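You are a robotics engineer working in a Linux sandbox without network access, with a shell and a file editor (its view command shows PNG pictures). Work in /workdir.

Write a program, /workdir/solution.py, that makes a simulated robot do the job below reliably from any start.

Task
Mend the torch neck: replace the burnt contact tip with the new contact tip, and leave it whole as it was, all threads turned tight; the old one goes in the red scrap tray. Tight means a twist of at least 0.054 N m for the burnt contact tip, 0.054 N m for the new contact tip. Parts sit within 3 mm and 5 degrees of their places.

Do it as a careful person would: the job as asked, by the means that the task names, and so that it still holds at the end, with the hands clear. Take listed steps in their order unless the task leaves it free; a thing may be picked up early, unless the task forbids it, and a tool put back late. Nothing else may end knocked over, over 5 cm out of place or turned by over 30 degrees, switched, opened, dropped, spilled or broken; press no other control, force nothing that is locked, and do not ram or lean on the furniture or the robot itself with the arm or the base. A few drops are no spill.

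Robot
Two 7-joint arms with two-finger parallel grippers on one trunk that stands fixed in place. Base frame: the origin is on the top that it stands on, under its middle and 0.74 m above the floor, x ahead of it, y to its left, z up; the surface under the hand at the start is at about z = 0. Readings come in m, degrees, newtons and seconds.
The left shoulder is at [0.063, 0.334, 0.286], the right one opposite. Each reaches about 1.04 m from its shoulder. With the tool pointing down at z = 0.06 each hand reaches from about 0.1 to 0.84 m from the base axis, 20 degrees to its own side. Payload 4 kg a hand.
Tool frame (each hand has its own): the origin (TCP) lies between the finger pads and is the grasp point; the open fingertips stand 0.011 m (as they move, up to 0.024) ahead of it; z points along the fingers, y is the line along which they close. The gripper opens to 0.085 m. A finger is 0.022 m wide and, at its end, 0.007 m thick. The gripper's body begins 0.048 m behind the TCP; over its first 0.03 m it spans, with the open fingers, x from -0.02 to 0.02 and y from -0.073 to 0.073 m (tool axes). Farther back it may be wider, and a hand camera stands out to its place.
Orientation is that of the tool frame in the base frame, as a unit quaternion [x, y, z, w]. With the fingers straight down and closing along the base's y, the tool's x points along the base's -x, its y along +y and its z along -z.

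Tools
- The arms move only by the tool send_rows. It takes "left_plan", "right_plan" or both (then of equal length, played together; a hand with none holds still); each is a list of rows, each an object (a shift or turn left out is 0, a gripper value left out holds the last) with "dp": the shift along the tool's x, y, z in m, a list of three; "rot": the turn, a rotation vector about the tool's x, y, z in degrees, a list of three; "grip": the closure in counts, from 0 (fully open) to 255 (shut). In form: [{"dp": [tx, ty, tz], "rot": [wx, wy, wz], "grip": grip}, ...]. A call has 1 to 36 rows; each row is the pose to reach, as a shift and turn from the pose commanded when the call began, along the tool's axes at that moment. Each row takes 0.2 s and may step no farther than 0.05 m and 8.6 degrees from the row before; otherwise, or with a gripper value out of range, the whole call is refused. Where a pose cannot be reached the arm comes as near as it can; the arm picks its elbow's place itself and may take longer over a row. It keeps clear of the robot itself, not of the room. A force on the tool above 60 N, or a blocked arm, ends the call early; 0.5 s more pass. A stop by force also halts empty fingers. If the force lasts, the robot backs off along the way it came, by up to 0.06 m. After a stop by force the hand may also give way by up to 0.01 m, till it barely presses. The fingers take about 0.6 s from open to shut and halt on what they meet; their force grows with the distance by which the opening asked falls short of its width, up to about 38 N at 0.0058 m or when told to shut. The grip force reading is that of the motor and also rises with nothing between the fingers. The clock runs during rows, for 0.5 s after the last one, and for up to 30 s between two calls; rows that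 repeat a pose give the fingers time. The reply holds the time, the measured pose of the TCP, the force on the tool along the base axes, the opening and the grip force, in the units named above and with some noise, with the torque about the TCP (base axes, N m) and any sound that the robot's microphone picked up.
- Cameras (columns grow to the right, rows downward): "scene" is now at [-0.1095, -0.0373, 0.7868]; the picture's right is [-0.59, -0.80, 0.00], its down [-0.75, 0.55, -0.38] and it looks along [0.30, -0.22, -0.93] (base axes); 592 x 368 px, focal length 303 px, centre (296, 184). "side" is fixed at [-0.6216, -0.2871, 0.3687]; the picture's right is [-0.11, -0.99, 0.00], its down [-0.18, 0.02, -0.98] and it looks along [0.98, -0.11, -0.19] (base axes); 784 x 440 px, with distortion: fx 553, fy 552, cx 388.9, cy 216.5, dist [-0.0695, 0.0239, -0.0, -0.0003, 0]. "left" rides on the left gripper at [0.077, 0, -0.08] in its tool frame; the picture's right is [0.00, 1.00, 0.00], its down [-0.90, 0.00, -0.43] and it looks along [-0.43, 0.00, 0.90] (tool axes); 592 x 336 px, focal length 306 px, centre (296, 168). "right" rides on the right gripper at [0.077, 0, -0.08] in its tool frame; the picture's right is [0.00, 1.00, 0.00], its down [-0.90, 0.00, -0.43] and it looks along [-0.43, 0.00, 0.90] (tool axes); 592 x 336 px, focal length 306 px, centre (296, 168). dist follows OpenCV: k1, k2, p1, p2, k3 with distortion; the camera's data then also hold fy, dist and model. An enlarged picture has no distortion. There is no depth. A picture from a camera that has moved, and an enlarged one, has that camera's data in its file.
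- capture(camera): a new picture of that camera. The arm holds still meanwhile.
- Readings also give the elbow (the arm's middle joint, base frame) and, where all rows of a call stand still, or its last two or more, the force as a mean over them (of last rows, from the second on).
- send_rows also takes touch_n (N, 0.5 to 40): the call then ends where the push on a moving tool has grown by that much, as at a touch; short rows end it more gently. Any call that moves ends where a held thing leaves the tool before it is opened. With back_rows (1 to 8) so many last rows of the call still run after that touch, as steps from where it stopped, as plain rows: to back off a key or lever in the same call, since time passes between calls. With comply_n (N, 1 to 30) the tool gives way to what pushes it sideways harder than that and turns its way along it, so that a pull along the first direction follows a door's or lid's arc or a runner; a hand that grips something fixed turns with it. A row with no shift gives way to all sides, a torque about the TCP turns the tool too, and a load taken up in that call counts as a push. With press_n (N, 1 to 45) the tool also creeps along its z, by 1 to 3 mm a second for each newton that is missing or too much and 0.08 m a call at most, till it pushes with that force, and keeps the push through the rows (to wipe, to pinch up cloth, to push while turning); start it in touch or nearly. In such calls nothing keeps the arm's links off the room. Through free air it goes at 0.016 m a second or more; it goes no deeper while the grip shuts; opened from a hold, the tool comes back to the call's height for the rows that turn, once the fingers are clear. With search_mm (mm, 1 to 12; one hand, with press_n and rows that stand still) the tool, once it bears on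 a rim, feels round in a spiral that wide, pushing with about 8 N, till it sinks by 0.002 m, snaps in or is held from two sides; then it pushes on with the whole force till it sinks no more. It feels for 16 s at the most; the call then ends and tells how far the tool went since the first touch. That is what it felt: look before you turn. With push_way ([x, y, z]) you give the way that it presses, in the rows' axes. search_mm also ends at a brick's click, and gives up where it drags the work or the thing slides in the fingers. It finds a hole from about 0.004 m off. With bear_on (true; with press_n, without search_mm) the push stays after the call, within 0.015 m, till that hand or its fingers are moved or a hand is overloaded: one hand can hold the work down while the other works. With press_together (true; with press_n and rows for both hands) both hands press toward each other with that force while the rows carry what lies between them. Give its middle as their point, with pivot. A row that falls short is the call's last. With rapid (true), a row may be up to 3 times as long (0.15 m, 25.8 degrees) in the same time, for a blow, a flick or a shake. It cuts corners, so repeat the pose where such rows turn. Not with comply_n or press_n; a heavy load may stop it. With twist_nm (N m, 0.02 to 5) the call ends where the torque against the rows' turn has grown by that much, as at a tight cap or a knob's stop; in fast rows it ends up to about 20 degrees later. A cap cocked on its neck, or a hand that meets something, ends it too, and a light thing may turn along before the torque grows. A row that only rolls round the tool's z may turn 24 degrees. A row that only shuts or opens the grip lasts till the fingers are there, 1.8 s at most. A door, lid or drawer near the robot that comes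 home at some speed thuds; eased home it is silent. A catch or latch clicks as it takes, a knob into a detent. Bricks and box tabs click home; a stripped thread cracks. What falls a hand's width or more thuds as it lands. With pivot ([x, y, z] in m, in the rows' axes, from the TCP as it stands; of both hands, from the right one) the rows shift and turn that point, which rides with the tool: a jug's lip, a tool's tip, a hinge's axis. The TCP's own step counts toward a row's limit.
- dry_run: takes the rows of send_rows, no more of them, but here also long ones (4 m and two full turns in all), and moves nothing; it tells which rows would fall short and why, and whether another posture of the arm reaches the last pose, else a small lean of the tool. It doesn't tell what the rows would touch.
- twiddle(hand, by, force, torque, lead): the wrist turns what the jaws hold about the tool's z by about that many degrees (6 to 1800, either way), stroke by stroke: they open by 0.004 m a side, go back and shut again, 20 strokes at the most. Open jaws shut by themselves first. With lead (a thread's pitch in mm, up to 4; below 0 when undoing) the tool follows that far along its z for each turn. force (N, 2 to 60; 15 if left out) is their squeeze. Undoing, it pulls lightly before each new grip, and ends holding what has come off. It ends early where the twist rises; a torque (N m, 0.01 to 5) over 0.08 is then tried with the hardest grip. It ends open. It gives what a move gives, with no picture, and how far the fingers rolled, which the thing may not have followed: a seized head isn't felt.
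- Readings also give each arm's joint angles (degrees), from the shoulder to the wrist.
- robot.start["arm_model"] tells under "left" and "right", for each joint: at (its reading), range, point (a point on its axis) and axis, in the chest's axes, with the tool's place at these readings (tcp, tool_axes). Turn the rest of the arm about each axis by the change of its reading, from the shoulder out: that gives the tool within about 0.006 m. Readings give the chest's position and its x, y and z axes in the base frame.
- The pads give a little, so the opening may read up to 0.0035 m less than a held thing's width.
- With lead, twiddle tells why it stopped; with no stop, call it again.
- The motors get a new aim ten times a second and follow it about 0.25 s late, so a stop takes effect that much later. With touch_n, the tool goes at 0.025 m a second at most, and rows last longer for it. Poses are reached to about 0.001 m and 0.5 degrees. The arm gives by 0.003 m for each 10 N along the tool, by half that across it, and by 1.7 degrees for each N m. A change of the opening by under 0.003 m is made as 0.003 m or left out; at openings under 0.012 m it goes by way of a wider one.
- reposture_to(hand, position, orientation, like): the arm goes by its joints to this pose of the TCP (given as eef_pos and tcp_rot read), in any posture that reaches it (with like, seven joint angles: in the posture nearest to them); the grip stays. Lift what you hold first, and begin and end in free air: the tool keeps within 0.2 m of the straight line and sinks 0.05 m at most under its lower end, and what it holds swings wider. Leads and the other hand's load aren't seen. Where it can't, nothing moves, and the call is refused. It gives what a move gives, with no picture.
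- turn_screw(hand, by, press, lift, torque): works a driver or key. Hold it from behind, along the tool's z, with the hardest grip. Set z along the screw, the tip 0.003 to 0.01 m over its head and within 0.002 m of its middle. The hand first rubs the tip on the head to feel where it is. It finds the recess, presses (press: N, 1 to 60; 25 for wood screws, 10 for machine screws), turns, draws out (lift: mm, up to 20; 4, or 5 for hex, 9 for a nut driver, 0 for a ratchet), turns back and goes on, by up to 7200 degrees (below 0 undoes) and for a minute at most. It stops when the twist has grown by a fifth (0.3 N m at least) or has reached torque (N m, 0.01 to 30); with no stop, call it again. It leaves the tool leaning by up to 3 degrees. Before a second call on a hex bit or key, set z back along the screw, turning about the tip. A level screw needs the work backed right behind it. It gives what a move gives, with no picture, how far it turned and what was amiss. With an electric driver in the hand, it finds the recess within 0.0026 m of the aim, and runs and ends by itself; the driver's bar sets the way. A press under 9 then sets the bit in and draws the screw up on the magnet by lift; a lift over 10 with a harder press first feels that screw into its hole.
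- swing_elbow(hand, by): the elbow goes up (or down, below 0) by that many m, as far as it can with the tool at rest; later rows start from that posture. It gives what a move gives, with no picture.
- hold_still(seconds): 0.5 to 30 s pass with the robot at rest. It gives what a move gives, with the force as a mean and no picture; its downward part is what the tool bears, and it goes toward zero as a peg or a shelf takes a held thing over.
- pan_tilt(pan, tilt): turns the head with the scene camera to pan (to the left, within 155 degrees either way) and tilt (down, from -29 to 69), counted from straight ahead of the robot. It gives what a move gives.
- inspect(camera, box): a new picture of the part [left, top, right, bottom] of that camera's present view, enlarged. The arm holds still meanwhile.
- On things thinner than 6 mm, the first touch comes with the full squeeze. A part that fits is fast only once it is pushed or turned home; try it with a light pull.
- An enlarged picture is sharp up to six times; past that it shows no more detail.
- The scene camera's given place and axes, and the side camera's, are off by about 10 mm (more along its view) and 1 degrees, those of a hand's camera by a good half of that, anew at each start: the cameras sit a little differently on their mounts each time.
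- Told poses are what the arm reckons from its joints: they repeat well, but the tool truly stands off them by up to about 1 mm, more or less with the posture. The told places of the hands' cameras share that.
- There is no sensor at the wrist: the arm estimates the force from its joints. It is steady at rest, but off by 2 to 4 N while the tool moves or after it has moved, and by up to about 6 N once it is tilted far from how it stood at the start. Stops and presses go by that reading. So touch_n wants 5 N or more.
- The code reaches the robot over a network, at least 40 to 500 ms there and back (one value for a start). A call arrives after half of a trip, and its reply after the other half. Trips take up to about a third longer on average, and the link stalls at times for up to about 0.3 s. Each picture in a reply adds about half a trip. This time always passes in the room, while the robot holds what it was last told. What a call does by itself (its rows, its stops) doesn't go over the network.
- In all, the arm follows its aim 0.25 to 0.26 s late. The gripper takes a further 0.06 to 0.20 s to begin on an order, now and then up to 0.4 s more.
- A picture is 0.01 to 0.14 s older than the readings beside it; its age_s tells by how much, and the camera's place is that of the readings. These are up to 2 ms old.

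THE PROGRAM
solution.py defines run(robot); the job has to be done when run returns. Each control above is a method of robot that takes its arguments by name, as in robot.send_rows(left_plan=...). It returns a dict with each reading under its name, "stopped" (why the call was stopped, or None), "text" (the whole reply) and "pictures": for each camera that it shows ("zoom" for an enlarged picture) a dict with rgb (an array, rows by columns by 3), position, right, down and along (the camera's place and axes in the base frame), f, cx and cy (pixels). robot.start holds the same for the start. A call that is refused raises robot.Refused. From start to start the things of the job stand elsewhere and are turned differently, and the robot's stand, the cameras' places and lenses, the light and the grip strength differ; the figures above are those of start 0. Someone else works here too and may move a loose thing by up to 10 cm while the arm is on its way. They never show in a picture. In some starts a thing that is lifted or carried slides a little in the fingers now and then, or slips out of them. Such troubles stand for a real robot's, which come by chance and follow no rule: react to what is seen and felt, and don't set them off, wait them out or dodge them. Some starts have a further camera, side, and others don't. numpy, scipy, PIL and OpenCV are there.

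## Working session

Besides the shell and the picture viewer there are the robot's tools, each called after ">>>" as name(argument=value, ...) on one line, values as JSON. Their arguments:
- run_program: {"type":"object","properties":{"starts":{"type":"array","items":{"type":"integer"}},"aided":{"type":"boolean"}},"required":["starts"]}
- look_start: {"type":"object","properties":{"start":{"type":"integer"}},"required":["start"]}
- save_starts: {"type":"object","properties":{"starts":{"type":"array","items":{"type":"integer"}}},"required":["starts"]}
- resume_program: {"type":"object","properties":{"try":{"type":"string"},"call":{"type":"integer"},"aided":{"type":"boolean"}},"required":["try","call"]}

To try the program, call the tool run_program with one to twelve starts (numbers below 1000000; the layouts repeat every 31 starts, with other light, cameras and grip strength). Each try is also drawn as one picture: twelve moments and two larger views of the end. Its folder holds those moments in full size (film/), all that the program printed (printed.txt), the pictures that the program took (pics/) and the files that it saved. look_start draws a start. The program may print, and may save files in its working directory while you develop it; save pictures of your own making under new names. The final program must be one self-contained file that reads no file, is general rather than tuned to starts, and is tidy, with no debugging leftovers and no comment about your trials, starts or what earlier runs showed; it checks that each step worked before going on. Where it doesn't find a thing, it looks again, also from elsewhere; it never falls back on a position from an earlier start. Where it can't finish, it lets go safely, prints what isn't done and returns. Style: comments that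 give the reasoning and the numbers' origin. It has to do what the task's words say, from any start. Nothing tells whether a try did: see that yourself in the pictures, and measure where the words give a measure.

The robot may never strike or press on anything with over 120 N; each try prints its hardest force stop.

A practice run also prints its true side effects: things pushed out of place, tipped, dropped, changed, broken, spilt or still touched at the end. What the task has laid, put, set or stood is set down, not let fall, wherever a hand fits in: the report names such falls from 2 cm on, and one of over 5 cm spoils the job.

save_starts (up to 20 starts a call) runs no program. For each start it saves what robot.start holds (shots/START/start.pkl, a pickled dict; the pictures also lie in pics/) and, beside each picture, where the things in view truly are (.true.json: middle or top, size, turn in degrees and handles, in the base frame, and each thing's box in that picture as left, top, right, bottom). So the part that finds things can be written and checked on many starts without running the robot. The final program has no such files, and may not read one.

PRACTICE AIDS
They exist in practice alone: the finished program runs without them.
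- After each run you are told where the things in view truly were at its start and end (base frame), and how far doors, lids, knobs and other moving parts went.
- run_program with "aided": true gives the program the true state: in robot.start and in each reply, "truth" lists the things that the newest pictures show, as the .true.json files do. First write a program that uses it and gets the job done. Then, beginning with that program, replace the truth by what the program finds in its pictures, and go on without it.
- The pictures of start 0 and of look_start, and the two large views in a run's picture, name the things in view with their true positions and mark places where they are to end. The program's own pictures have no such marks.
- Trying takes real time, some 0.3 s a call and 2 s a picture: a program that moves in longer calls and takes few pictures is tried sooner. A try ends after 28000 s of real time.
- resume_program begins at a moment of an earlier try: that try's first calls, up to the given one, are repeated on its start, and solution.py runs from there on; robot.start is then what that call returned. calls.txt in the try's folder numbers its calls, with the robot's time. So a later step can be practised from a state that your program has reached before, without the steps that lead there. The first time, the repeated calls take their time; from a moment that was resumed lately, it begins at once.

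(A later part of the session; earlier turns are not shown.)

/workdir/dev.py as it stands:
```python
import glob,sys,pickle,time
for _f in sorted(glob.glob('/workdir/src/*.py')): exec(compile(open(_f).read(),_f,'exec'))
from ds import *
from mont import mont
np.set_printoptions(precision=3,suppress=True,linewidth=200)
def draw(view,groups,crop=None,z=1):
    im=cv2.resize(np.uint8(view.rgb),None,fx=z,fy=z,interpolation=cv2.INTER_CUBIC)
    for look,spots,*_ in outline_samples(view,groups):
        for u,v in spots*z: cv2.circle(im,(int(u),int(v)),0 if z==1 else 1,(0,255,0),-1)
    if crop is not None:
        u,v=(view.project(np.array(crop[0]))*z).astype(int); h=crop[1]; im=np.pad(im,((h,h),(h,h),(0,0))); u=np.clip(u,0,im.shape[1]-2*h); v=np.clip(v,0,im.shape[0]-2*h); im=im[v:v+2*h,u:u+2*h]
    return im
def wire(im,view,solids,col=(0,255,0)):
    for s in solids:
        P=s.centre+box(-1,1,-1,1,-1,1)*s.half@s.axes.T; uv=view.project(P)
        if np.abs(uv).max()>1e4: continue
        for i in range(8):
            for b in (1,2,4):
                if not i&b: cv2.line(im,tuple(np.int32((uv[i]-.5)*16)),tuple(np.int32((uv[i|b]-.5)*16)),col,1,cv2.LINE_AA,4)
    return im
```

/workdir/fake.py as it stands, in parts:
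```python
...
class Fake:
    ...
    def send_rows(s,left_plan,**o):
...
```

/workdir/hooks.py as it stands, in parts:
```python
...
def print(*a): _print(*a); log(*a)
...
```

```bash
cd /workdir && awk '/> fit_new_tip/{f=1} f' runs/031_start111/log.txt | cut -c1-260 | head -210
```

```text
> fit_new_tip
> locate new contact tip
> look_at
  [92] 241s repos 0  [0.1281 0.0647 0.1208] [  0.1  17.9 119.9] w 0.026 F [-1.6, -0.1, -1.7] q [  58   20    0  128  -22   44 -161]
  [94] capture left
  [96] inspect left
   fit new co 1 [0.0841 0.0728 0.0087] tilt 97.9 to -79 sup 1.0 moved [0.1 0.1 0.4] TRUE [0.084, 0.073, 0.008] 98
   fit new co 1 [0.0835 0.0728 0.0061] tilt 98.5 to 105 sup 0.52 moved [-0.5  0.  -1.8] TRUE [0.084, 0.073, 0.008] 98
> insert
> bring_to_neck new contact tip
> pick_up new contact tip
> look_at
  [97] 250s repos 0  [0.1056 0.0651 0.117 ] [ 0.1 18.  29.7] w 0.026 F [0.4, -0.3, -1.5] q [ 60  20  -2 130 -23  42 -73]
> look_again new contact tip
  [99] inspect left
   fit new co 1 [0.0838 0.0735 0.0083] tilt 98.1 to -79 sup 0.88 moved [-0.2  0.7 -0.5] TRUE [0.084, 0.073, 0.008] 98
   fit new co 2 [0.084  0.0727 0.0081] tilt 97.4 to -79 sup 0.81 moved [ 0.1 -0.8 -0.1] TRUE [0.084, 0.073, 0.008] 98
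> take new contact tip
  [100] 254s send_ 1  [0.1056 0.0652 0.1169] [-0.  18.  29.8] w 0.0319 F [0.5, -0.3, -1.4] q [ 60  20  -2 130 -23  42 -73]
  [101] 259s repos 0  [0.0916 0.0818 0.0709] [  6.3  10.  102.2] w 0.0319 F [-0.3, -1.2, -1.6] q [  74   25    2  133  -16   32 -160]
> look_again new contact tip
  [104] inspect left
   fit new co 1 [0.0833 0.0723 0.0088] tilt 97.5 to -79 sup 0.99 moved [-0.7 -0.4  0.6] TRUE [0.084, 0.073, 0.008] 98
   fit new co 3 [0.0839 0.0727 0.0081] tilt 97.5 to -79 sup 0.59 moved [ 0.7  0.4 -0.7] TRUE [0.084, 0.073, 0.008] 98
  [105] 262s send_ 5  [0.0885 0.0842 0.0504] [  6.3  10.4 102.4] w 0.0319 F [0.2, -0.9, 0.2] q [  73   29    0  135  -18   27 -158]
  [106] 265s send_ 10 {'touch_n': 8} [0.0845 0.0849 0.0312] [  6.2  10.5 102.4] w 0.0319 F [-0.8, -1.0, 0.0] q [  74   32    0  136  -23   22 -154]
  [107] 266s send_ 1  [0.0845 0.0851 0.0311] [  6.2  10.5 102.4] w 0.0185 F [-0.9, -0.8, -0.1] q [  74   32    0  136  -23   22 -154]
  [108] 267s send_ 2  [0.0896 0.0827 0.0591] [  6.2  10.5 102.4] w 0.0185 F [-0.5, 0.0, -1.1] q [  76   27    4  134  -20   29 -156]
< pick_up 1.6 
> lay_out new contact tip
> set_down
  [109] 273s repos 0  [0.1213 0.0886 0.1013] [ 6.2  9.7 38.9] w 0.0185 F [0.0, -0.5, -3.4] q [ 69  20   2 131 -12  39 -96]
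  [110] 281s repos 0  [ 0.1411 -0.0047  0.0953] [   0.6    7.9 -108.9] w 0.0185 F [0.3, -0.4, -1.2] q [ 68  26  -2 120 -10  37  47]
  [111] 287s repos 0  [ 0.148  -0.0319  0.0724] [  1.6   8.2 165.4] w 0.0185 F [0.1, -0.1, -0.7] q [ 70  32   0 115 -12  38 134]
> is_bare
  [114] capture left
< is_bare 0.1 True
> lower
  [115] 289s send_ 1  [ 0.1475 -0.0317  0.0601] [  1.2   8.3 165.4] w 0.0185 F [0.3, -1.2, -0.3] q [ 70  33  -1 116 -12  35 135]
  [116] 293s send_ 17 {'touch_n': 6.0} [ 0.1488 -0.0327  0.0314] [  1.2   8.3 165.4] w 0.0185 F [0.7, -1.9, 1.9] q [ 68  37  -2 117 -12  30 136] stopped in row 17 TOUCH
  [118] 295s send_ 1  [ 0.148  -0.0324  0.0316] [  1.2   8.3 165.4] w 0.0323 F [0.9, -2.0, 0.9] q [ 69  37  -2 117 -12  30 135]
  [119] 296s send_ 3  [ 0.1553 -0.0329  0.0815] [  1.2   8.3 165.4] w 0.0323 F [-0.2, -0.2, -2.7] q [ 68  31  -2 114 -10  39 134]
> pick_up new contact tip
> locate new contact tip
> look_at
  [120] 298s repos 0  [ 0.1685 -0.0406  0.1284] [ -0.   -0.1 150. ] w 0.0323 F [0.1, -1.1, -1.3] q [ 73  24  -1 113   1  42 136]
  [122] capture left
  [124] inspect left
   fit new co 1 [ 0.1605 -0.0371  0.0084] tilt 97.0 to -15 sup 0.99 moved [-0.1  0.1  0.5] TRUE [0.161, -0.036, 0.008] 98
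   fit new co 1 [ 0.1599 -0.037   0.0069] tilt 91.3 to 166 sup 0.43 moved [-0.7  0.1 -1. ] TRUE [0.161, -0.036, 0.008] 98
> look_at
  [125] 307s repos 0  [ 0.168  -0.024   0.1183] [   0.1    0.1 -120.3] w 0.0323 F [-0.2, -1.3, -0.6] q [ 72  24  -1 116   1  40  47]
> look_again new contact tip
  [127] inspect left
   fit new co 1 [ 0.161  -0.0366  0.0084] tilt 98.0 to -15 sup 0.87 moved [0.5 0.5 0.1] TRUE [0.161, -0.036, 0.008] 98
   fit new co 2 [ 0.1602 -0.0368  0.0099] tilt 97.8 to -15 sup 0.82 moved [-0.8 -0.2  1.4] TRUE [0.161, -0.036, 0.008] 98
> take new contact tip
  [128] 309s send_ 1  [ 0.168  -0.024   0.1183] [   0.1    0.1 -119.8] w 0.0265 F [-0.2, -1.5, -0.5] q [ 72  24  -1 116   1  40  46]
  [129] 316s repos 0  [ 0.2057 -0.0483  0.0555] [ 12.4  46.1 165.3] w 0.0265 F [-1.6, 0.1, -1.0] q [ 47  60  -5  79 -22  83 154]
> look_again new contact tip
  [132] inspect left
   fit new co 1 [ 0.1612 -0.0366  0.0083] tilt 97.0 to -15 sup 0.94 moved [ 1.   0.2 -1.6] TRUE [0.161, -0.036, 0.008] 98
   fit new co 3 [ 0.161  -0.0366  0.0083] tilt 97.1 to -15 sup 0.66 moved [-0.1  0.  -0. ] TRUE [0.161, -0.036, 0.008] 98
  [133] 319s send_ 5  [ 0.1912 -0.0449  0.0401] [ 12.3  46.  164.7] w 0.0265 F [0.1, -1.0, -1.3] q [ 48  60  -4  82 -23  80 156]
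  [134] 322s send_ 10 {'touch_n': 8} [ 0.1778 -0.0413  0.0266] [ 12.3  46.5 164.6] w 0.0265 F [1.1, -1.3, -1.2] q [ 49  61  -5  84 -23  77 157]
  [135] 323s send_ 1  [ 0.1779 -0.0414  0.0266] [ 12.3  46.5 164.6] w 0.012 F [1.1, -1.5, -1.1] q [ 49  61  -5  84 -23  77 157]
  [136] 324s send_ 2  [ 0.1979 -0.0475  0.0457] [ 12.3  46.5 164.6] w 0.012 F [-1.6, -0.3, -3.2] q [ 48  60  -5  80 -22  81 156]
< pick_up 1.5 
> measure_hold
  [138] inspect left
   fit new co 1 [ 0.1802 -0.0437  0.0266] tilt 97.5 to -16 sup 0.77 moved [-1.  -0.6 -0.6] TRUE [0.18, -0.043, 0.026] 97
  [139] 326s repos 0  [ 0.1851 -0.0441  0.0842] [ 12.4  46.4 163.3] w 0.012 F [-1.1, -0.8, -4.1] q [ 46  56  -8  83 -21  82 154]
  [140] 336s repos 0  [ 0.1485 -0.1434  0.1729] [  0.7  50.9 -22.2] w 0.012 F [-0.9, -0.5, -3.6] q [ 54  51  -2  75 -38  89 -20]
  [141] 338s repos 0  [ 0.131  -0.1571  0.1695] [ 0.4 49.4  0.3] w 0.012 F [0.1, 0.5, -2.4] q [ 58  50   1  76 -40  87 -43]
> measure_hold
  [144] inspect left
   fit new co 1 [ 0.1098 -0.1561  0.1541] tilt 0.5 to 173 sup 0.71 moved [-0.2  0.2 -0.3] TRUE [0.111, -0.158, 0.154] 0
  [145] 342s send_ 6  [ 0.138  -0.1568  0.1527] [ 1.1 52.5  0.5] w 0.012 F [-1.4, -0.9, -1.4] q [ 57  54   0  74 -41  89 -42]
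> neck_offset
  [147] inspect left
   fit brass  1 [ 0.1093 -0.1538  0.1043] tilt 0.0 to -178 sup 0.98 moved [-0.9  1.8  0.5] TRUE None None
< neck_offset 0.0 [ 0.      0.0018 -0.    ]
> measure_hold
  [149] inspect left
   fit new co 1 [ 0.1102 -0.1554  0.1378] tilt 0.2 to 96 sup 0.69 moved [ 0.3 -0.1  0.1] TRUE [0.117, -0.157, 0.139] 3
  [150] 346s send_ 4  [ 0.1316 -0.1547  0.1459] [ 1.1 50.3  0.6] w 0.012 F [-0.3, -0.9, -1.4] q [ 58  53   1  76 -40  86 -42]
  [151] 348s send_ 5 {'touch_n': 5} [ 0.1306 -0.1547  0.139 ] [ 1.3 50.6  0.5] w 0.0124 F [-3.3, -0.6, -0.2] q [ 58  53   1  76 -40  86 -42] stopped in row 5 TOUCH
> measure_hold
  [154] inspect left
   fit new co 1 [ 0.1091 -0.1536  0.1243] tilt 0.4 to 33 sup 0.45 moved [ 0.1 -0.1  0. ] TRUE [0.11, -0.155, 0.124] 0
  [155] 352s send_ 1  [ 0.1328 -0.1547  0.1391] [ 0.7 50.1  1. ] w 0.026 F [-1.1, -0.7, -1.5] q [ 58  53   1  77 -41  85 -42]
  [156] 354s send_ 3  [ 0.1317 -0.1545  0.1798] [ 0.7 50.   1.1] w 0.026 F [0.0, -0.5, -2.7] q [ 58  49   1  76 -40  89 -45]
> rise_on_neck new contact tip
  [157] 355s repos 0  [ 0.0955 -0.1601  0.2037] [-1.  45.1 -2.6] w 0.026 F [-0.4, -1.4, -3.5] q [ 62  43   0  81 -40  83 -45]
  [158] 357s repos 0  [ 0.159  -0.1482  0.2138] [  2.1   7.8 -26.7] w 0.026 F [0.3, -0.6, -1.9] q [ 74  32   0  82  -7  71 -44]
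  [159] 359s repos 0  [ 0.1102 -0.1551  0.1803] [  0.1   0.2 -39.9] w 0.026 F [1.2, -1.4, -1.2] q [ 84  31   0  89   0  60 -44]
  [161] inspect left
   fit new co 1 [ 0.1103 -0.155   0.1262] tilt 0.0 to 0 sup 0.85 moved [0.2 0.6 7.2] TRUE [0.11, -0.155, 0.124] 0
   fit new co 1 [ 0.1104 -0.155   0.1263] tilt 0.0 to -6 sup 0.88 moved [0.2 0.6 1.3] TRUE [0.11, -0.155, 0.124] 0
   fit new co 1 [ 0.1104 -0.1551  0.1263] tilt 0.0 to -13 sup 0.88 moved [ 0.2  0.6 -4.7] TRUE [0.11, -0.155, 0.124] 0
   fit new co 1 [ 0.1105 -0.1552  0.1283] tilt 0.0 to 74 sup 0.55 moved [ 0.4  0.4 -8.7] TRUE [0.11, -0.155, 0.124] 0
< rise_on_neck 0.3 0.0072524693418001135
> turn_tip new contact tip
  [162] 361s repos 0  [ 0.1102 -0.1556  0.1879] [ -0.1   0.1 -39.8] w 0.026 F [-0.1, -1.8, -1.3] q [ 84  30   0  88   0  61 -44]
  [164] 366s send_ 23 {'touch_n': 8} [ 0.1103 -0.1556  0.1423] [  0.1   0.2 -39.8] w 0.026 F [2.1, -1.2, 0.8] q [ 84  34   0  92   0  54 -44]
  [165] 375s twidd 0 {'by': 150, 'force': 20, 'torque': 0.1} [ 0.1077 -0.1553  0.1423] [ -0.1   0.  170.1] w 0.0191 F [0.0, 0.0, 0.3] q [ 58  42 -44  91  32  60  79] fingers rolled: 150.0 strokes: 2
  [166] 379s send_ 19  [ 0.1107 -0.1554  0.1424] [  0.    0.1 -39.9] w 0.0191 F [0.2, -0.2, -0.6] q [ 80  34  -6  92   4  54 -47]
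  [167] 388s twidd 0 {'by': 150, 'force': 20, 'torque': 0.1} [ 0.1078 -0.1556  0.142 ] [ -0.1   0.  169.7] w 0.0191 F [0.9, -0.7, 0.0] q [ 57  42 -46  91  34  61  78] fingers rolled: 150.0 strokes: 2
  [168] 392s send_ 19  [ 0.1107 -0.1554  0.142 ] [  0.4   0.2 -39.8] w 0.0191 F [0.9, -1.8, -0.8] q [ 79  34  -8  92   5  55 -48]
  [169] 401s twidd 0 {'by': 150, 'force': 20, 'torque': 0.1} [ 0.1067 -0.1554  0.1411] [  0.1  -0.  170.4] w 0.0189 F [0.6, -1.1, -0.1] q [ 57  43 -47  91  34  61  77] fingers rolled: 150.0 strokes: 2
  [170] 406s send_ 19  [ 0.1106 -0.1553  0.141 ] [  0.   -0.  -40.2] w 0.0189 F [1.0, -1.1, -1.6] q [ 79  34  -8  92   6  54 -48]
  [171] 414s twidd 0 {'by': 150, 'force': 20, 'torque': 0.1} [ 0.1076 -0.1553  0.1407] [ -0.1  -0.1 169.9] w 0.0191 F [0.3, -1.7, -1.1] q [ 57  43 -47  91  35  61  77] fingers rolled: 150.0 strokes: 2
  [172] 419s send_ 19  [ 0.1098 -0.1557  0.1406] [  0.    0.1 -40.1] w 0.0191 F [0.9, -1.0, -1.3] q [ 79  34  -8  92   6  54 -49]
  [173] 428s twidd 0 {'by': 150, 'force': 20, 'torque': 0.1} [ 0.1082 -0.1555  0.1404] [  0.1  -0.  170. ] w 0.0191 F [0.8, 0.4, -1.1] q [ 57  43 -47  91  35  62  77] fingers rolled: 150.0 strokes: 2
  [174] 432s send_ 19  [ 0.1096 -0.1561  0.1401] [ -0.1   0.1 -40. ] w 0.0191 F [0.8, -0.2, -0.6] q [ 79  34  -8  92   6  54 -49]
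  [175] 441s twidd 0 {'by': 150, 'force': 20, 'torque': 0.1} [ 0.1086 -0.1555  0.1395] [ -0.1   0.  170. ] w 0.0189 F [0.5, -0.5, -1.1] q [ 56  43 -47  91  35  61  77] fingers rolled: 150.0 strokes: 2
  [176] 445s send_ 19  [ 0.1098 -0.1554  0.1401] [  0.2   0.2 -40. ] w 0.0189 F [1.5, -1.2, -2.3] q [ 79  34  -8  92   6  54 -49]
  [177] 454s twidd 0 {'by': 150, 'force': 20, 'torque': 0.1} [ 0.1075 -0.1556  0.1387] [  0.1   0.1 169.9] w 0.0191 F [0.4, -0.9, -1.8] q [ 56  43 -48  91  35  62  77] fingers rolled: 150.0 strokes: 2
  [178] 458s send_ 19  [ 0.11   -0.1558  0.1388] [ -0.1   0.1 -40.1] w 0.0191 F [-0.2, -0.7, -0.7] q [ 78  34  -8  92   6  54 -49]
  [179] 471s twidd 0 {'by': 150, 'force': 20, 'torque': 0.1} [ 0.1091 -0.1558  0.1387] [  0.1   0.1 -73.3] w 0.0189 F [-1.1, -0.8, -0.9] q [ 73  36 -17  92  12  55 -21] fingers rolled: 22.0 strokes: 2 stopped: the twist at the wrist rose to the torque asked fo
  [180] 472s send_ 3  [ 0.1089 -0.1554  0.1839] [ -0.    0.2 -73.3] w 0.0189 F [0.4, -1.0, -1.2] q [ 72  32 -18  88  11  61 -20]
> rise_on_neck new contact tip
  [181] 473s send_ 1  [ 0.1088 -0.1555  0.1837] [  0.1   0.1 -73.3] w 0.026 F [0.3, -0.9, -1.2] q [ 72  32 -18  88  11  61 -20]
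  [182] 474s repos 0  [ 0.108  -0.1519  0.214 ] [ -0.4   1.5 -66.6] w 0.026 F [-0.3, -1.5, -1.5] q [ 75  29 -13  86   5  65 -22]
  [183] 475s repos 0  [ 0.117  -0.1456  0.2138] [ -0.4  -2.4 -62.2] w 0.026 F [0.8, -0.6, -1.5] q [ 83  27  -2  88   4  64 -25]
  [184] 476s repos 0  [ 0.1096 -0.1561  0.1846] [  0.1   0.2 -60. ] w 0.026 F [0.8, -0.2, -0.1] q [ 83  31  -1  88   0  61 -24]
  [186] inspect left
   fit new co 1 [ 0.1101 -0.1555  0.1219] tilt 0.0 to -30 sup 0.88 moved [-0.   0.1  2.9] TRUE [0.11, -0.155, 0.119] 0
   fit new co 1 [ 0.1102 -0.1556  0.1221] tilt 0.0 to -47 sup 0.87 moved [ 0.   0.  -2.9] TRUE [0.11, -0.155, 0.119] 0
   fit new co 1 [ 0.1102 -0.1556  0.1222] tilt 0.0 to -42 sup 0.88 moved [ 0.  -0.  -8.8] TRUE [0.11, -0.155, 0.119] 0
   fit new co 1 [ 0.1102 -0.1557  0.1271] tilt 0.0 to 69 sup 0.32 moved [ 0.1 -0.1 -9.9] TRUE [0.11, -0.155, 0.119] 0
< rise_on_neck 0.3 0.0029219368772693682
> unscrew new contact tip
> turn_tip new contact tip
  [187] 479s repos 0  [ 0.1105 -0.1556  0.1835] [  0.2   0.  -69.8] w 0.026 F [0.8, -0.9, -0.9] q [ 83  31  -2  89   1  61 -15]
  [189] 484s send_ 23 {'touch_n': 8} [ 0.1101 -0.1557  0.1387] [  0.2   0.  -69.8] w 0.026 F [0.4, -1.5, 0.1] q [ 83  34  -2  92   1  54 -15]
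  [190] 495s twidd 0 {'by': -150, 'force': 40} [ 0.1092 -0.1537  0.1391] [-0.2 -0.1 79.9] w 0.0191 F [-0.1, -2.7, -0.4] q [ 107   37   36   94  -25   57 -143] fingers rolled: -150.0 strokes: 2
  [191] 500s send_ 19  [ 0.1102 -0.1558  0.139 ] [  0.2  -0.1 -70. ] w 0.0191 F [0.1, -0.8, -0.9] q [ 82  34  -4  92   3  54 -16]
  [192] 511s twidd 0 {'by': -150, 'force': 40} [ 0.1093 -0.1539  0.1395] [-0.1  0.1 80.1] w 0.0189 F [1.1, -0.2, -0.5] q [ 105   36   34   94  -23   57 -144] fingers rolled: -150.0 strokes: 2
  [193] 515s send_ 19  [ 0.1104 -0.1556  0.1396] [  0.1  -0.1 -69.6] w 0.0189 F [-0.1, 0.8, -0.4] q [ 80  34  -6  92   4  54 -18]
  [194] 526s twidd 0 {'by': -150, 'force': 40} [ 0.1094 -0.154   0.1398] [-0.1 -0.1 80. ] w 0.0189 F [0.3, -0.5, -1.3] q [ 104   36   32   94  -22   57 -145] fingers rolled: -150.0 strokes: 2
  [195] 531s send_ 19  [ 0.1098 -0.1554  0.1403] [  0.   -0.2 -70. ] w 0.0189 F [-0.1, -0.7, -0.1] q [ 79  34  -9  92   6  54 -19]
  [196] 542s twidd 0 {'by': -150, 'force': 40} [ 0.1092 -0.1545  0.1407] [-0.2 -0.1 80.1] w 0.0191 F [0.1, -1.6, -1.3] q [ 103   36   30   94  -20   56 -147] fingers rolled: -150.0 strokes: 2
  [197] 546s send_ 19  [ 0.1109 -0.1553  0.1407] [  0.1   0.1 -69.8] w 0.0191 F [0.1, -0.5, -0.2] q [ 77  35 -11  92   8  54 -21]
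  [198] 558s twidd 0 {'by': -150, 'force': 40} [ 0.1092 -0.1545  0.141 ] [ 0.  -0.  80.2] w 0.0189 F [0.8, -0.1, -0.4] q [ 102   35   28   93  -19   56 -148] fingers rolled: -150.0 strokes: 2
  [199] 562s send_ 19  [ 0.1102 -0.1553  0.1412] [  0.2   0.  -70. ] w 0.0189 F [0.5, -0.9, -0.1] q [ 76  35 -13  92   9  55 -22]
  [200] 573s twidd 0 {'by': -150, 'force': 40} [ 0.1092 -0.1543  0.1415] [-0.1  0.1 80. ] w 0.0189 F [1.2, -1.5, -0.2] q [ 100   35   26   93  -18   56 -149] fingers rolled: -150.0 strokes: 2
  [201] 578s send_ 19  [ 0.1107 -0.1556  0.1417] [ -0.   -0.3 -70.2] w 0.0189 F [-0.6, -1.0, -0.5] q [ 75  35 -14  92  10  55 -23]
  [202] 589s twidd 0 {'by': -150, 'force': 40} [ 0.1094 -0.1542  0.1419] [-0.1 -0.2 80. ] w 0.0191 F [1.3, -1.2, -1.1] q [ 100   35   25   93  -17   56 -150] fingers rolled: -150.0 strokes: 2
  [203] 593s send_ 19  [ 0.1095 -0.1553  0.1417] [  0.2   0.  -70. ] w 0.0191 F [0.0, -1.5, -0.2] q [ 74  35 -16  92  11  55 -23]
  [204] 602s twidd 0 {'by': -150, 'force': 40} [ 0.1094 -0.155   0.1472] [ 0.1  0.1 80. ] w 0.0124 F [-0.1, -2.0, -4.0] q [  99   34   24   93  -16   56 -150] fingers rolled: -150.0 strokes: 2 stopped: it has come off its thread and is still held
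  [205] 603s send_ 1  [ 0.1094 -0.1549  0.1471] [ 0.1  0.1 80. ] w 0.0124 F [-0.1, -2.0, -4.0] q [  99   34   24   93  -16   56 -150]
  [206] 605s send_ 5  [ 0.1094 -0.1545  0.1721] [ 0.1  0.1 80. ] w 0.0124 F [0.0, -1.6, -4.0] q [  99   32   24   91  -15   60 -151]
Setback: the new tip jammed above its seat
> back_off
> fit_new_tip
> insert
> bring_to_neck new contact tip
> measure_hold
  [209] inspect left
   fit new co 1 [ 0.1084 -0.1544  0.1553] tilt 0.3 to 162 sup 0.7 moved [-0.8  0.   0.1] TRUE [0.11, -0.155, 0.154] 0
  [210] 610s repos 0  [ 0.1116 -0.1559  0.1708] [ 0.3  0.2 70. ] w 0.0124 F [-0.5, -0.3, -2.2] q [  84   32    1   90   -1   59 -153]
> measure_hold
  [213] inspect left
   fit new co 1 [ 0.1105 -0.1554  0.154 ] tilt 0.6 to -64 sup 0.77 moved [-0.2  0.2 -0. ] TRUE [0.112, -0.156, 0.152] 1
  [214] 613s send_ 6  [ 0.1102 -0.1556  0.1545] [-0.1  0.2 70. ] w 0.0124 F [0.5, -0.2, 0.2] q [  84   33    1   91   -1   56 -153]
> neck_offset
  [216] inspect left
   fit brass  1 [ 0.1085 -0.155   0.1042] tilt 0.0 to -95 sup 0.7 moved [-1.6  0.6  0.4] TRUE None None
< neck_offset 0.0 [-0.0016  0.0006 -0.    ]
> measure_hold
  [218] inspect left
   fit new co 1 [ 0.1095 -0.1555  0.1381] tilt 0.4 to 99 sup 0.47 moved [ 0.1 -0.  -0.1] TRUE [0.111, -0.156, 0.136] 0
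Setback: the new tip has swung round in the fingers
> back_off
> fit_new_tip
> insert
> bring_to_neck new contact tip
> measure_hold
  [221] inspect left
   fit new co 1 [ 0.1078 -0.1549  0.1387] tilt 12.2 to 173 sup 0.33 moved [ 0.  -0.1  0. ] TRUE [0.111, -0.156, 0.136] 0
  [222] 620s repos 0  [ 0.1153 -0.1559  0.1695] [ 0.1  2.9 73.3] w 0.0124 F [0.2, -0.9, -3.5] q [  82   32    1   89   -4   59 -153]
  [223] 621s repos 0  [ 0.1158 -0.1559  0.1695] [-0.3 12.2 80.5] w 0.0124 F [-0.5, -0.2, -2.4] q [  76   33    0   88  -14   62 -149]
  [224] 622s repos 0  [ 0.1158 -0.1558  0.1688] [-0.2 12.2 80. ] w 0.0124 F [-0.8, 0.1, -2.0] q [  76   34    0   88  -14   62 -149]
> measure_hold
  [227] inspect left
   fit new co 1 [ 0.1099 -0.1555  0.1536] tilt 0.2 to 6 sup 0.67 moved [ 0.  -0.1 -0. ] TRUE [0.113, -0.156, 0.151] 12
  [228] 626s send_ 6  [ 0.1157 -0.156   0.1532] [-0.1 12.3 80. ] w 0.0124 F [-1.0, 0.4, -0.5] q [  76   35    0   89  -14   60 -148]
> neck_offset
  [230] inspect left
   fit brass  1 [ 0.1087 -0.1549  0.104 ] tilt 0.0 to -102 sup 0.69 moved [-1.4  0.7  0.2] TRUE None None
< neck_offset 0.0 [-0.0014  0.0007 -0.    ]
> measure_hold
  [232] inspect left
   fit new co 1 [ 0.1093 -0.1558  0.1384] tilt 2.0 to -2 sup 0.47 moved [-0.6 -0.1  0.3] TRUE [0.113, -0.157, 0.135] 12
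Setback: the new tip has swung round in the fingers
> back_off
  [234] 632s send_ 3  [ 0.1265 -0.156   0.1981] [-0.3 12.2 80. ] w 0.0124 F [0.0, -2.3, -3.5] q [  75   32    1   85  -13   67 -149]
> fit_new_tip
> insert
> bring_to_neck new contact tip
> measure_hold
  [236] inspect left
   fit new co 1 [ 0.1201 -0.1537  0.1815] tilt 13.6 to 72 sup 0.63 moved [ 0.1  0.7 -0.4] TRUE [0.123, -0.156, 0.179] 12
  [237] 635s repos 0  [ 0.117  -0.1577  0.1781] [ 10.7  11.7 100.2] w 0.0124 F [0.1, -1.7, -1.2] q [  86   40   15   75  -18   80 -168]
> measure_hold
  [240] inspect left
   fit new co 1 [ 0.1103 -0.156   0.1541] tilt 0.1 to -117 sup 0.57 moved [0.6 0.  0. ] TRUE [0.114, -0.155, 0.16] 16
Setback: the new tip has swung round in the fingers
> back_off
```

```bash
cd /workdir && grep -h "cal \[" runs/031_start*/log.txt runs/029_start*/log.txt; cat rv.py; ls runs/031_start111/pics | tail -50 | tr '\n' ' '
```

```text
   cal [-3.4793  4.6363  1.0413] [0.3606 0.0605 0.1051] [ 0.1102 -0.1546 89.8479] 0.8185328185328186
   cal [  1.4879   1.1796 -11.2753] [ 0.2368  0.0861 -0.0001] [ 0.1091 -0.1552 89.7373] 0.7959183673469388
   cal [-0.1017 -1.3376  6.411 ] [-0.164   0.1569  0.0479] [  0.0244  -0.1801 134.9731] 0.9194499017681729
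   cal [-2.4599 -6.2159 -6.942 ] [0.3205 0.5033 0.2381] [  0.025   -0.1786 134.1537] 0.8461538461538461
   cal [ 0.8191 -4.7979 -9.5718] [-0.4575  0.0201 -0.0063] [  0.0246  -0.1803 135.0151] 0.8346938775510204
   cal [-2.7986  5.6117  6.0056] [ 0.194  -0.1619 -0.0552] [  0.0257  -0.1807 134.3303] 0.8670634920634921
   cal [ 0.9786  3.4617 -6.1943] [ 0.2759  0.0053 -0.0621] [ 0.1101 -0.1556 89.8071] 0.7952586206896551
   cal [ 0.5738  3.1014 14.2848] [-0.481  -0.2556 -0.1161] [  0.0247  -0.1802 135.4651] 0.8367346938775511
   cal [3.937  3.6212 0.2699] [ 0.0233  0.1813 -0.0073] [  0.0242  -0.181  135.0323] 0.9090909090909091
   cal [-2.7383  2.9535 -5.39  ] [ 0.245  -0.0714  0.0478] [  0.0248  -0.1791 134.5414] 0.8752515090543259
   cal [-1.5855  2.8158  0.1246] [-0.057  -0.2526 -0.1365] [  0.0251  -0.1807 135.6596] 0.8475247524752475
   cal [-1.2959 -3.8644  5.6197] [0.3519 0.4503 0.2376] [ 0.1096 -0.0551 89.7785] 0.7831050228310502
   cal [ 3.6753 -1.4521 -8.7293] [-0.2741  0.1822 -0.0355] [  0.0254  -0.1805 135.5629] 0.8242677824267782
   cal [-3.4169 -1.4212 -7.924 ] [-0.0199 -0.2543 -0.08  ] [  0.025   -0.1799 135.2747] 0.8659574468085106
   cal [1.9877 0.9886 7.1577] [0.0874 0.3106 0.0998] [ 0.1091 -0.1549 89.4301] 0.8798449612403101
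   cal [-1.8678  0.6684 -1.6207] [ 0.1059 -0.1887 -0.057 ] [  0.025   -0.18   135.2963] 0.8952772073921971
   cal [-1.0208 -1.0046 -7.446 ] [-0.1327 -0.589  -0.2521] [ 0.11   -0.1549 89.8396] 0.8333333333333334
   cal [-2.5897  0.6155 -9.2011] [0.1399 0.0073 0.052 ] [  0.0245  -0.1802 134.9416] 0.9032258064516129
   cal [-2.6385 -0.7597  9.4602] [-0.1664  0.3667  0.2207] [  0.0247  -0.1803 134.7695] 0.9268774703557312
   cal [-2.4603 -0.442   7.3071] [ 0.1361 -0.0955 -0.0188] [  0.0252  -0.1794 134.9858] 0.924643584521385
   cal [ 2.7499 -4.8582 -0.3475] [ 0.0573 -0.119  -0.125 ] [ 0.1594 -0.1052 89.9557] 0.9087301587301587
from dev import *
def views_of(D):
    return pickle.load(open(D+'/views.pkl','rb'))
def mkview(e):
    p=dict(e['picture']); p['rgb']=cv2.imdecode(p['rgb'],1)
    v=View(p,e['tint']); tool=v.axes@CAMERA_AXES.T; v.position=e['tcp']+tool@CAMERA_PLACE
    v.screens=[s.moved(e['tcp'],tool).grown(.0005) for s in finger_solids(e['width'])]
    return v.remounted(e['error'])
166_zoom.json 166_zoom.png 172_zoom.json 172_zoom.png 176_zoom.json 176_zoom.png 178_zoom.json 178_zoom.png 183_zoom.json 183_zoom.png 191_zoom.json 191_zoom.png 220_zoom.json 220_zoom.png 248_zoom.json 248_zoom.png 252_zoom.json 252_zoom.png 255_zoom.json 255_zoom.png 257_zoom.json 257_zoom.png 260_zoom.json 260_zoom.png 266_zoom.json 266_zoom.png 269_zoom.json 269_zoom.png 271_zoom.json 271_zoom.png 275_zoom.json 275_zoom.png 280_zoom.json 280_zoom.png 283_zoom.json 283_zoom.png 287_zoom.json 287_zoom.png 290_zoom.json 290_zoom.png 294_zoom.json 294_zoom.png 297_zoom.json 297_zoom.png 299_zoom.json 299_zoom.png 303_zoom.json 303_zoom.png 310_zoom.json 310_zoom.png 
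```

```bash
cd /workdir && awk '/> insert/{f=1} f' runs/031_start116/log.txt | grep -v "^>\|inspect" | cut -c1-220 | awk '/measure_hold|fit new|send_|brass|Setback/' | sed -n 10,75p
```

```text
  [128] 294s send_ 17 {'touch_n': 6.0} [ 0.1112 -0.1246  0.0283] [  4.7   8.2 -30. ] w 0.0124 F [-2.1, -0.9, 1.5] q [ 78  45   0  97 -10  44 -41] stopped in row 17 TOUCH
  [130] 296s send_ 1  [ 0.1112 -0.1246  0.0282] [  4.7   8.2 -30. ] w 0.026 F [-2.2, -1.0, 0.5] q [ 78  45   0  97 -10  44 -41]
  [131] 298s send_ 3  [ 0.1192 -0.1293  0.078 ] [  4.6   8.2 -30. ] w 0.026 F [-1.1, -1.5, -0.4] q [ 78  40   0  95  -9  52 -42]
   fit new co 1 [ 0.1082 -0.1142  0.0073] tilt 97.0 to -36 sup 0.96 moved [ 0.  -0.   0.1] TRUE [0.108, -0.114, 0.008] 98
   fit new co 1 [ 0.1082 -0.1141  0.0089] tilt 90.0 to 144 sup 0.6 moved [-0.   0.1  1. ] TRUE [0.108, -0.114, 0.008] 98
   fit new co 1 [ 0.1084 -0.1147  0.008 ] tilt 97.1 to -37 sup 0.95 moved [ 0.2 -0.5  0.7] TRUE [0.108, -0.114, 0.008] 98
   fit new co 2 [ 0.1084 -0.1144  0.0078] tilt 97.6 to -37 sup 0.9 moved [ 0.   0.3 -0.2] TRUE [0.108, -0.114, 0.008] 98
  [141] 317s send_ 4  [ 0.1325 -0.1324  0.0422] [ 23.5  31.5 143.2] w 0.026 F [-0.6, -1.6, 1.3] q [ 66  63  -5  65 -16  86 153]
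  [142] 319s send_ 10 {'touch_n': 8} [ 0.1222 -0.1242  0.028 ] [ 23.5  31.5 143.4] w 0.026 F [-0.6, -1.3, 0.8] q [ 67  63  -4  68 -17  83 154]
  [143] 320s send_ 1  [ 0.1223 -0.1242  0.028 ] [ 23.5  31.5 143.4] w 0.0124 F [-0.7, -1.5, 0.9] q [ 67  63  -4  68 -17  83 154]
  [144] 321s send_ 2  [ 0.1362 -0.1349  0.0494] [ 23.5  31.5 143.4] w 0.0124 F [-0.8, -1.4, 0.3] q [ 66  63  -4  64 -16  88 153]
   fit new co 1 [ 0.122  -0.125   0.0295] tilt 97.9 to -35 sup 0.83 moved [-0.5 -0.3 -0.3] TRUE [0.122, -0.124, 0.029] 98
   fit new co 1 [ 0.0242 -0.1805  0.154 ] tilt 2.0 to 7 sup 0.92 moved [-0.3  0.   0.2] TRUE [0.025, -0.181, 0.154] 1
  [153] 338s send_ 6  [ 0.0474 -0.1848  0.1527] [  9.7  56.3 -10.8] w 0.0124 F [-0.2, -1.1, -0.3] q [ 66  58  -1  68 -44  92 -41]
   fit brass  1 [ 0.0248 -0.1799  0.1039] tilt 0.0 to -76 sup 0.93 moved [-0.3  0.8  0.1] TRUE None None
   fit new co 1 [ 0.0252 -0.1807  0.1382] tilt 0.2 to 100 sup 0.89 moved [-0.5  0.1  0. ] TRUE [0.026, -0.181, 0.138] 1
  [158] 342s send_ 3  [ 0.0469 -0.1838  0.1455] [ 10.   56.2 -10.6] w 0.0121 F [-0.7, -1.2, -0.6] q [ 66  59  -1  69 -44  92 -41]
  [159] 344s send_ 5 {'touch_n': 5} [ 0.0478 -0.1843  0.142 ] [  9.9  56.2 -10.6] w 0.0121 F [-0.8, -1.2, 0.5] q [ 66  59  -1  68 -44  92 -41] stopped in row 5 TOUCH
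   fit new co 1 [ 0.0267 -0.1802  0.127 ] tilt 2.5 to -176 sup 0.81 moved [ 1.  -0.2 -0.2] TRUE [0.026, -0.18, 0.127] 1
  [163] 347s send_ 1  [ 0.0475 -0.1838  0.1518] [ 10.1  56.2 -10.7] w 0.0121 F [-1.6, -1.9, -0.3] q [ 66  58  -1  68 -44  92 -42]
  [164] 348s send_ 3  [ 0.0454 -0.1836  0.145 ] [  9.5  58.5 -10.8] w 0.0121 F [-1.2, -2.0, 0.2] q [ 65  60  -2  69 -45  92 -40]
  [165] 350s send_ 5 {'touch_n': 5} [ 0.0455 -0.1841  0.1411] [  9.5  58.5 -10.8] w 0.0121 F [-1.3, -1.5, 1.3] q [ 65  60  -2  69 -45  92 -40] stopped in row 5 TOUCH
   fit new co 1 [ 0.0232 -0.1802  0.1271] tilt 2.0 to 7 sup 0.82 moved [-0.5  0.   0.1] TRUE [0.023, -0.18, 0.127] 1
  [169] 353s send_ 1  [ 0.0443 -0.1834  0.1514] [  9.5  58.5 -10.8] w 0.0121 F [-1.2, -1.6, -0.2] q [ 65  59  -2  69 -45  93 -40]
  [170] 354s send_ 3  [ 0.0494 -0.1847  0.1455] [  9.7  56.7 -10.6] w 0.0121 F [-0.6, -2.4, 0.4] q [ 65  59  -1  68 -44  92 -41]
  [171] 356s send_ 5 {'touch_n': 5} [ 0.0498 -0.1847  0.1416] [  9.6  56.7 -10.5] w 0.0121 F [-0.6, -1.7, 1.9] q [ 65  60  -1  68 -44  92 -41] stopped in row 5 TOUCH
   fit new co 1 [ 0.0282 -0.1806  0.1269] tilt 1.3 to 163 sup 0.68 moved [ 0.2 -0.  -0. ] TRUE [0.028, -0.181, 0.127] 1
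  [175] 359s send_ 1  [ 0.0495 -0.1841  0.1517] [  9.7  56.7 -10.6] w 0.0121 F [-0.3, -1.1, 0.4] q [ 65  58  -1  68 -44  92 -42]
  [176] 360s send_ 3  [ 0.0438 -0.1835  0.1458] [  9.9  56.6 -10.3] w 0.0121 F [-0.3, -1.1, 1.0] q [ 66  59  -1  69 -44  92 -42]
  [177] 362s send_ 6 {'touch_n': 5} [ 0.0435 -0.1834  0.1421] [  9.9  56.6 -10.3] w 0.0121 F [-0.6, -0.6, 1.6] q [ 66  59  -2  69 -44  91 -41] stopped in row 5 TOUCH
   fit new co 1 [ 0.0217 -0.1792  0.1274] tilt 0.7 to -162 sup 0.82 moved [ 0.4 -0.1 -0.1] TRUE [0.022, -0.18, 0.127] 1
  [181] 365s send_ 1  [ 0.0431 -0.1838  0.1513] [  9.9  56.5 -10.3] w 0.0121 F [-0.5, -1.0, 0.3] q [ 66  58  -2  69 -44  92 -42]
  [182] 367s send_ 4  [ 0.0523 -0.1847  0.146 ] [  9.7  57.1 -10.5] w 0.0121 F [-1.0, -1.2, 0.8] q [ 65  60  -2  68 -44  93 -41]
  [183] 368s send_ 6 {'touch_n': 5} [ 0.0513 -0.1851  0.1415] [  9.9  57.1 -10.6] w 0.0121 F [-1.1, -1.7, 1.4] q [ 65  60  -2  68 -44  92 -41] stopped in row 6 TOUCH
   fit new co 1 [ 0.0295 -0.181   0.127 ] tilt 0.1 to 103 sup 0.82 moved [ 0.1 -0.1 -0. ] TRUE [0.03, -0.181, 0.127] 0
  [187] 372s send_ 1  [ 0.0509 -0.1845  0.1518] [  9.7  57.1 -10.5] w 0.0121 F [-1.4, -1.9, 0.0] q [ 65  59  -2  68 -44  93 -42]
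Setback: the new tip didn't find the bore
   fit new co 1 [ 0.029  -0.1806  0.1372] tilt 0.3 to 28 sup 0.88 moved [-0.1 -0.   0. ] TRUE [0.029, -0.181, 0.137] 1
   fit new co 1 [ 0.0248 -0.1805  0.1542] tilt 0.5 to -20 sup 0.94 moved [-0.3  0.1 -0.2] TRUE [0.025, -0.181, 0.154] 1
  [195] 378s send_ 6  [ 0.0471 -0.1851  0.1524] [  9.7  56.4 -10.2] w 0.0121 F [-2.0, -1.6, 0.5] q [ 66  58   0  68 -44  93 -42]
   fit brass  1 [ 0.0246 -0.1798  0.1039] tilt 0.0 to -149 sup 0.84 moved [-0.5  0.8  0. ] TRUE None None
   fit new co 1 [ 0.0248 -0.1811  0.1377] tilt 0.3 to -44 sup 0.89 moved [-0.5 -0.1  0. ] TRUE [0.026, -0.181, 0.138] 1
  [200] 382s send_ 3  [ 0.0476 -0.1841  0.1459] [  9.7  56.4 -10.2] w 0.0121 F [-1.2, -1.4, 0.7] q [ 66  59   0  69 -44  92 -41]
  [201] 383s send_ 6 {'touch_n': 5} [ 0.0476 -0.184   0.1419] [  9.7  56.5 -10.2] w 0.0121 F [-1.7, -1.5, 2.0] q [ 66  59   0  69 -44  92 -41] stopped in row 5 TOUCH
   fit new co 1 [ 0.026  -0.18    0.1272] tilt 1.6 to -178 sup 0.77 moved [ 0.6 -0.2 -0. ] TRUE [0.026, -0.18, 0.127] 2
  [205] 386s send_ 1  [ 0.0477 -0.1835  0.1513] [  9.6  55.9 -10.3] w 0.0121 F [-0.9, -0.7, 0.6] q [ 66  58   0  69 -44  92 -42]
  [206] 388s send_ 3  [ 0.0454 -0.1838  0.1455] [  9.2  58.1 -10.3] w 0.0121 F [-0.4, -1.3, 0.7] q [ 65  59  -1  69 -45  92 -40]
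  [207] 389s send_ 6 {'touch_n': 5} [ 0.0462 -0.1837  0.1389] [  8.9  58.  -10. ] w 0.0124 F [1.5, -1.9, 0.8] q [ 65  60  -1  70 -45  91 -40] stopped in row 6 TOUCH
   fit new co 1 [ 0.0232 -0.1796  0.1262] tilt 1.5 to -14 sup 0.79 moved [-0.2  0.3 -0. ] TRUE [0.024, -0.18, 0.126] 0
  [211] 392s send_ 1  [ 0.045  -0.1828  0.1503] [  9.   58.  -10.1] w 0.0121 F [0.4, -2.8, 0.3] q [ 65  59  -1  70 -45  92 -40]
  [212] 394s send_ 3  [ 0.0497 -0.1847  0.1455] [  9.2  56.5 -11. ] w 0.0121 F [-1.0, -2.6, 0.1] q [ 66  59  -1  69 -44  92 -40]
  [213] 395s send_ 5 {'touch_n': 5} [ 0.0497 -0.1851  0.1418] [  9.2  56.6 -11. ] w 0.0121 F [-1.1, -2.6, 1.7] q [ 65  59  -1  69 -44  91 -40] stopped in row 5 TOUCH
   fit new co 1 [ 0.028  -0.1812  0.127 ] tilt 1.7 to 164 sup 0.74 moved [ 0.6 -0.2 -0.1] TRUE [0.028, -0.181, 0.127] 2
  [217] 399s send_ 1  [ 0.0496 -0.1845  0.1519] [  9.2  56.5 -11. ] w 0.0121 F [-0.3, -2.1, 0.2] q [ 65  58  -1  69 -44  92 -41]
  [218] 400s send_ 4  [ 0.0436 -0.1834  0.1441] [ 10.   62.3 -10.5] w 0.0121 F [0.1, -2.2, 0.4] q [ 64  62  -3  68 -46  94 -40]
  [219] 402s send_ 6 {'touch_n': 5} [ 0.0435 -0.1836  0.1395] [ 10.   62.4 -10.5] w 0.0121 F [-0.7, -2.1, 2.1] q [ 64  62  -3  68 -46  94 -39] stopped in row 5 TOUCH
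   fit new co 1 [ 0.0212 -0.1796  0.1269] tilt 1.3 to -8 sup 0.76 moved [ 0.1 -0.  -0.1] TRUE [0.021, -0.18, 0.127] 4
  [223] 405s send_ 1  [ 0.0434 -0.1828  0.1497] [ 10.   62.3 -10.5] w 0.0121 F [-0.2, -1.8, -0.2] q [ 64  61  -3  68 -46  94 -40]
  [224] 406s send_ 4  [ 0.0518 -0.1847  0.1437] [  9.9  61.4 -10.3] w 0.0121 F [-1.0, -1.9, 0.1] q [ 64  62  -3  67 -45  95 -40]
  [225] 408s send_ 5 {'touch_n': 5} [ 0.0516 -0.1851  0.1402] [ 10.1  61.3 -10.4] w 0.0121 F [-1.4, -1.9, 1.3] q [ 64  62  -3  66 -45  94 -40] stopped in row 5 TOUCH
   fit new co 1 [ 0.0293 -0.1812  0.1273] tilt 1.9 to -9 sup 0.73 moved [-0.2  0.1  0.1] TRUE [0.029, -0.181, 0.127] 3
  [229] 412s send_ 1  [ 0.0513 -0.1849  0.15  ] [  9.9  61.2 -10.4] w 0.0121 F [-0.9, -2.3, -0.4] q [ 63  61  -3  67 -45  95 -41]
Setback: the new tip didn't find the bore
   fit new co 1 [ 0.0296 -0.1811  0.137 ] tilt 0.2 to 46 sup 0.85 moved [ 0.3  0.  -0. ] TRUE [0.029, -0.181, 0.137] 3
   fit new co 1 [ 0.0251 -0.1808  0.1536] tilt 0.3 to 53 sup 0.89 moved [ 0.   0.1 -0.2] TRUE [0.024, -0.181, 0.154] 3
  [237] 418s send_ 6  [ 0.0467 -0.1849  0.1515] [ 10.3  61.2 -10. ] w 0.0121 F [-0.5, -1.5, -0.1] q [ 66  61   1  67 -48  96 -40]
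```

```bash
cd /workdir && sed -n 155,163p runs/031_start116/calls.txt | cut -c1-200; cat > solution.py <<'E'
import numpy as np
from scipy.spatial.transform import Rotation
def run(robot):
    r=robot.start
    def show(r,tag):
        T={t['name']:t for t in r.get('truth',[])}
        print(tag, r['time_s'], r['left_eef_pos'], r['left_ft_force'], r['left_gripper_width'], [l for l in r['text'].split('\n') if not l.startswith(('left_','right_','chest','head','time'))], {k:(T['new contact tip'][k]) for k in ('centre','tilt')} if 'new contact tip' in T else None)
    show(robot.capture(camera='left'),'start')
    R=Rotation.from_quat(r['left_tcp_rot']).as_matrix()
    r=robot.send_rows(left_plan=[{},{}],press_n=6,search_mm=4,push_way=list(np.array([0,0,-1.])@R)); show(r,'search')
    show(robot.capture(camera='left'),'after')
E
```

```text
155 339.6 s inspect
156 340.8 s hold_still
157 340.9 s inspect
158 342.2 s send_rows
159 343.8 s send_rows
160 344.8 s hold_still
161 345.9 s hold_still
162 346.0 s inspect
163 346.9 s send_rows
```

>>> resume_program(try="031_start116", call=159, aided=true)

```text
start 116: the program crashed; ended at 344 s after 1 calls; force stops 0; side effects: tn tip is still touched; picture: runs/032_start116/film.png
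truly, at the start (base frame, m): new contact tip middle [0.031, -0.105, 0.011], turned 3.0 degrees; torch nozzle middle [0.025, -0.18, 0.103], turned -45.0 degrees; scrap top [0.28, -0.445, 0.004], turned -24.0 degrees; leaflet middle [0.275, -0.028, 0.133], turned -48.0 degrees; red scrap tray middle [0.28, -0.445, 0.013], turned -24.0 degrees
truly, at the end (base frame, m): gas diffuser middle [0.025, -0.18, 0.091], turned -45.0 degrees; new contact tip middle [0.026, -0.18, 0.127], turned -65.0 degrees; torch nozzle middle [0.226, -0.231, 0.039], turned -25.0 degrees; burnt contact tip middle [0.275, -0.43, 0.012], turned 26.0 degrees; scrap top [0.28, -0.445, 0.004], turned -24.0 degrees; leaflet middle [0.275, -0.028, 0.133], turned -48.0 degrees; red scrap tray middle [0.28, -0.445, 0.013], turned -24.0 degrees; star knob middle [-0.194, 0.138, 0.016], turned -45.0 degrees
Traceback (most recent call last):
  File "solution.py", line 8, in run
    show(robot.capture(camera='left'),'start')
    ~~~~^^^^^^^^^^^^^^^^^^^^^^^^^^^^^^^^^^^^^^
  File "solution.py", line 7, in show
    print(tag, r['time_s'], r['left_eef_pos'], r['left_ft_force'], r['left_gripper_width'], [l for l in r['text'].split('\n') if not l.startswith(('left_','right_','chest','head','time'))], {k:(T['new contact tip'][k]) for k in ('centre','tilt')} if 'new contact tip' in T else None)
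               ~^^^^^^^^^^
KeyError: 'time_s'
```

>>> resume_program(try="031_start116", call=171, aided=true)

```text
start 116: the program crashed; ended at 356 s after 1 calls; force stops 0; side effects: tn tip is still touched; picture: runs/033_start116/film.png
truly, at the start (base frame, m): new contact tip middle [0.031, -0.105, 0.011], turned 3.0 degrees; torch nozzle middle [0.025, -0.18, 0.103], turned -45.0 degrees; scrap top [0.28, -0.445, 0.004], turned -24.0 degrees; leaflet middle [0.275, -0.028, 0.133], turned -48.0 degrees; red scrap tray middle [0.28, -0.445, 0.013], turned -24.0 degrees
truly, at the end (base frame, m): gas diffuser middle [0.025, -0.18, 0.091], turned -45.0 degrees; new contact tip middle [0.028, -0.181, 0.127], turned -65.0 degrees; torch nozzle middle [0.226, -0.231, 0.039], turned -25.0 degrees; burnt contact tip middle [0.275, -0.43, 0.012], turned 26.0 degrees; scrap top [0.28, -0.445, 0.004], turned -24.0 degrees; leaflet middle [0.275, -0.028, 0.133], turned -48.0 degrees; red scrap tray middle [0.28, -0.445, 0.013], turned -24.0 degrees; star knob middle [-0.194, 0.138, 0.016], turned -45.0 degrees
Traceback (most recent call last):
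  File "solution.py", line 8, in run
    show(robot.capture(camera='left'),'start')
    ~~~~^^^^^^^^^^^^^^^^^^^^^^^^^^^^^^^^^^^^^^
  File "solution.py", line 7, in show
    print(tag, r['time_s'], r['left_eef_pos'], r['left_ft_force'], r['left_gripper_width'], [l for l in r['text'].split('\n') if not l.startswith(('left_','right_','chest','head','time'))], {k:(T['new contact tip'][k]) for k in ('centre','tilt')} if 'new contact tip' in T else None)
               ~^^^^^^^^^^
KeyError: 'time_s'
```

>>> resume_program(try="031_start116", call=177, aided=true)

```text
start 116: the program crashed; ended at 362 s after 1 calls; force stops 0; side effects: tn tip is still touched; picture: runs/034_start116/film.png
truly, at the start (base frame, m): new contact tip middle [0.031, -0.105, 0.011], turned 3.0 degrees; torch nozzle middle [0.025, -0.18, 0.103], turned -45.0 degrees; scrap top [0.28, -0.445, 0.004], turned -24.0 degrees; leaflet middle [0.275, -0.028, 0.133], turned -48.0 degrees; red scrap tray middle [0.28, -0.445, 0.013], turned -24.0 degrees
truly, at the end (base frame, m): gas diffuser middle [0.025, -0.18, 0.091], turned -45.0 degrees; new contact tip middle [0.022, -0.18, 0.127], turned -65.0 degrees; torch nozzle middle [0.226, -0.231, 0.039], turned -25.0 degrees; burnt contact tip middle [0.275, -0.43, 0.012], turned 26.0 degrees; scrap top [0.28, -0.445, 0.004], turned -24.0 degrees; leaflet middle [0.275, -0.028, 0.133], turned -48.0 degrees; red scrap tray middle [0.28, -0.445, 0.013], turned -24.0 degrees; star knob middle [-0.194, 0.138, 0.016], turned -45.0 degrees
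Traceback (most recent call last):
  File "solution.py", line 8, in run
    show(robot.capture(camera='left'),'start')
    ~~~~^^^^^^^^^^^^^^^^^^^^^^^^^^^^^^^^^^^^^^
  File "solution.py", line 7, in show
    print(tag, r['time_s'], r['left_eef_pos'], r['left_ft_force'], r['left_gripper_width'], [l for l in r['text'].split('\n') if not l.startswith(('left_','right_','chest','head','time'))], {k:(T['new contact tip'][k]) for k in ('centre','tilt')} if 'new contact tip' in T else None)
               ~^^^^^^^^^^
KeyError: 'time_s'
```

```bash
cd /workdir && sed -i "s/r\['time_s'\], r\['left_eef_pos'\], r\['left_ft_force'\], r\['left_gripper_width'\]/r.get('time_s'), r.get('left_eef_pos'), r.get('left_ft_force'), r.get('left_gripper_width')/" solution.py
```

```text
(no output)
```

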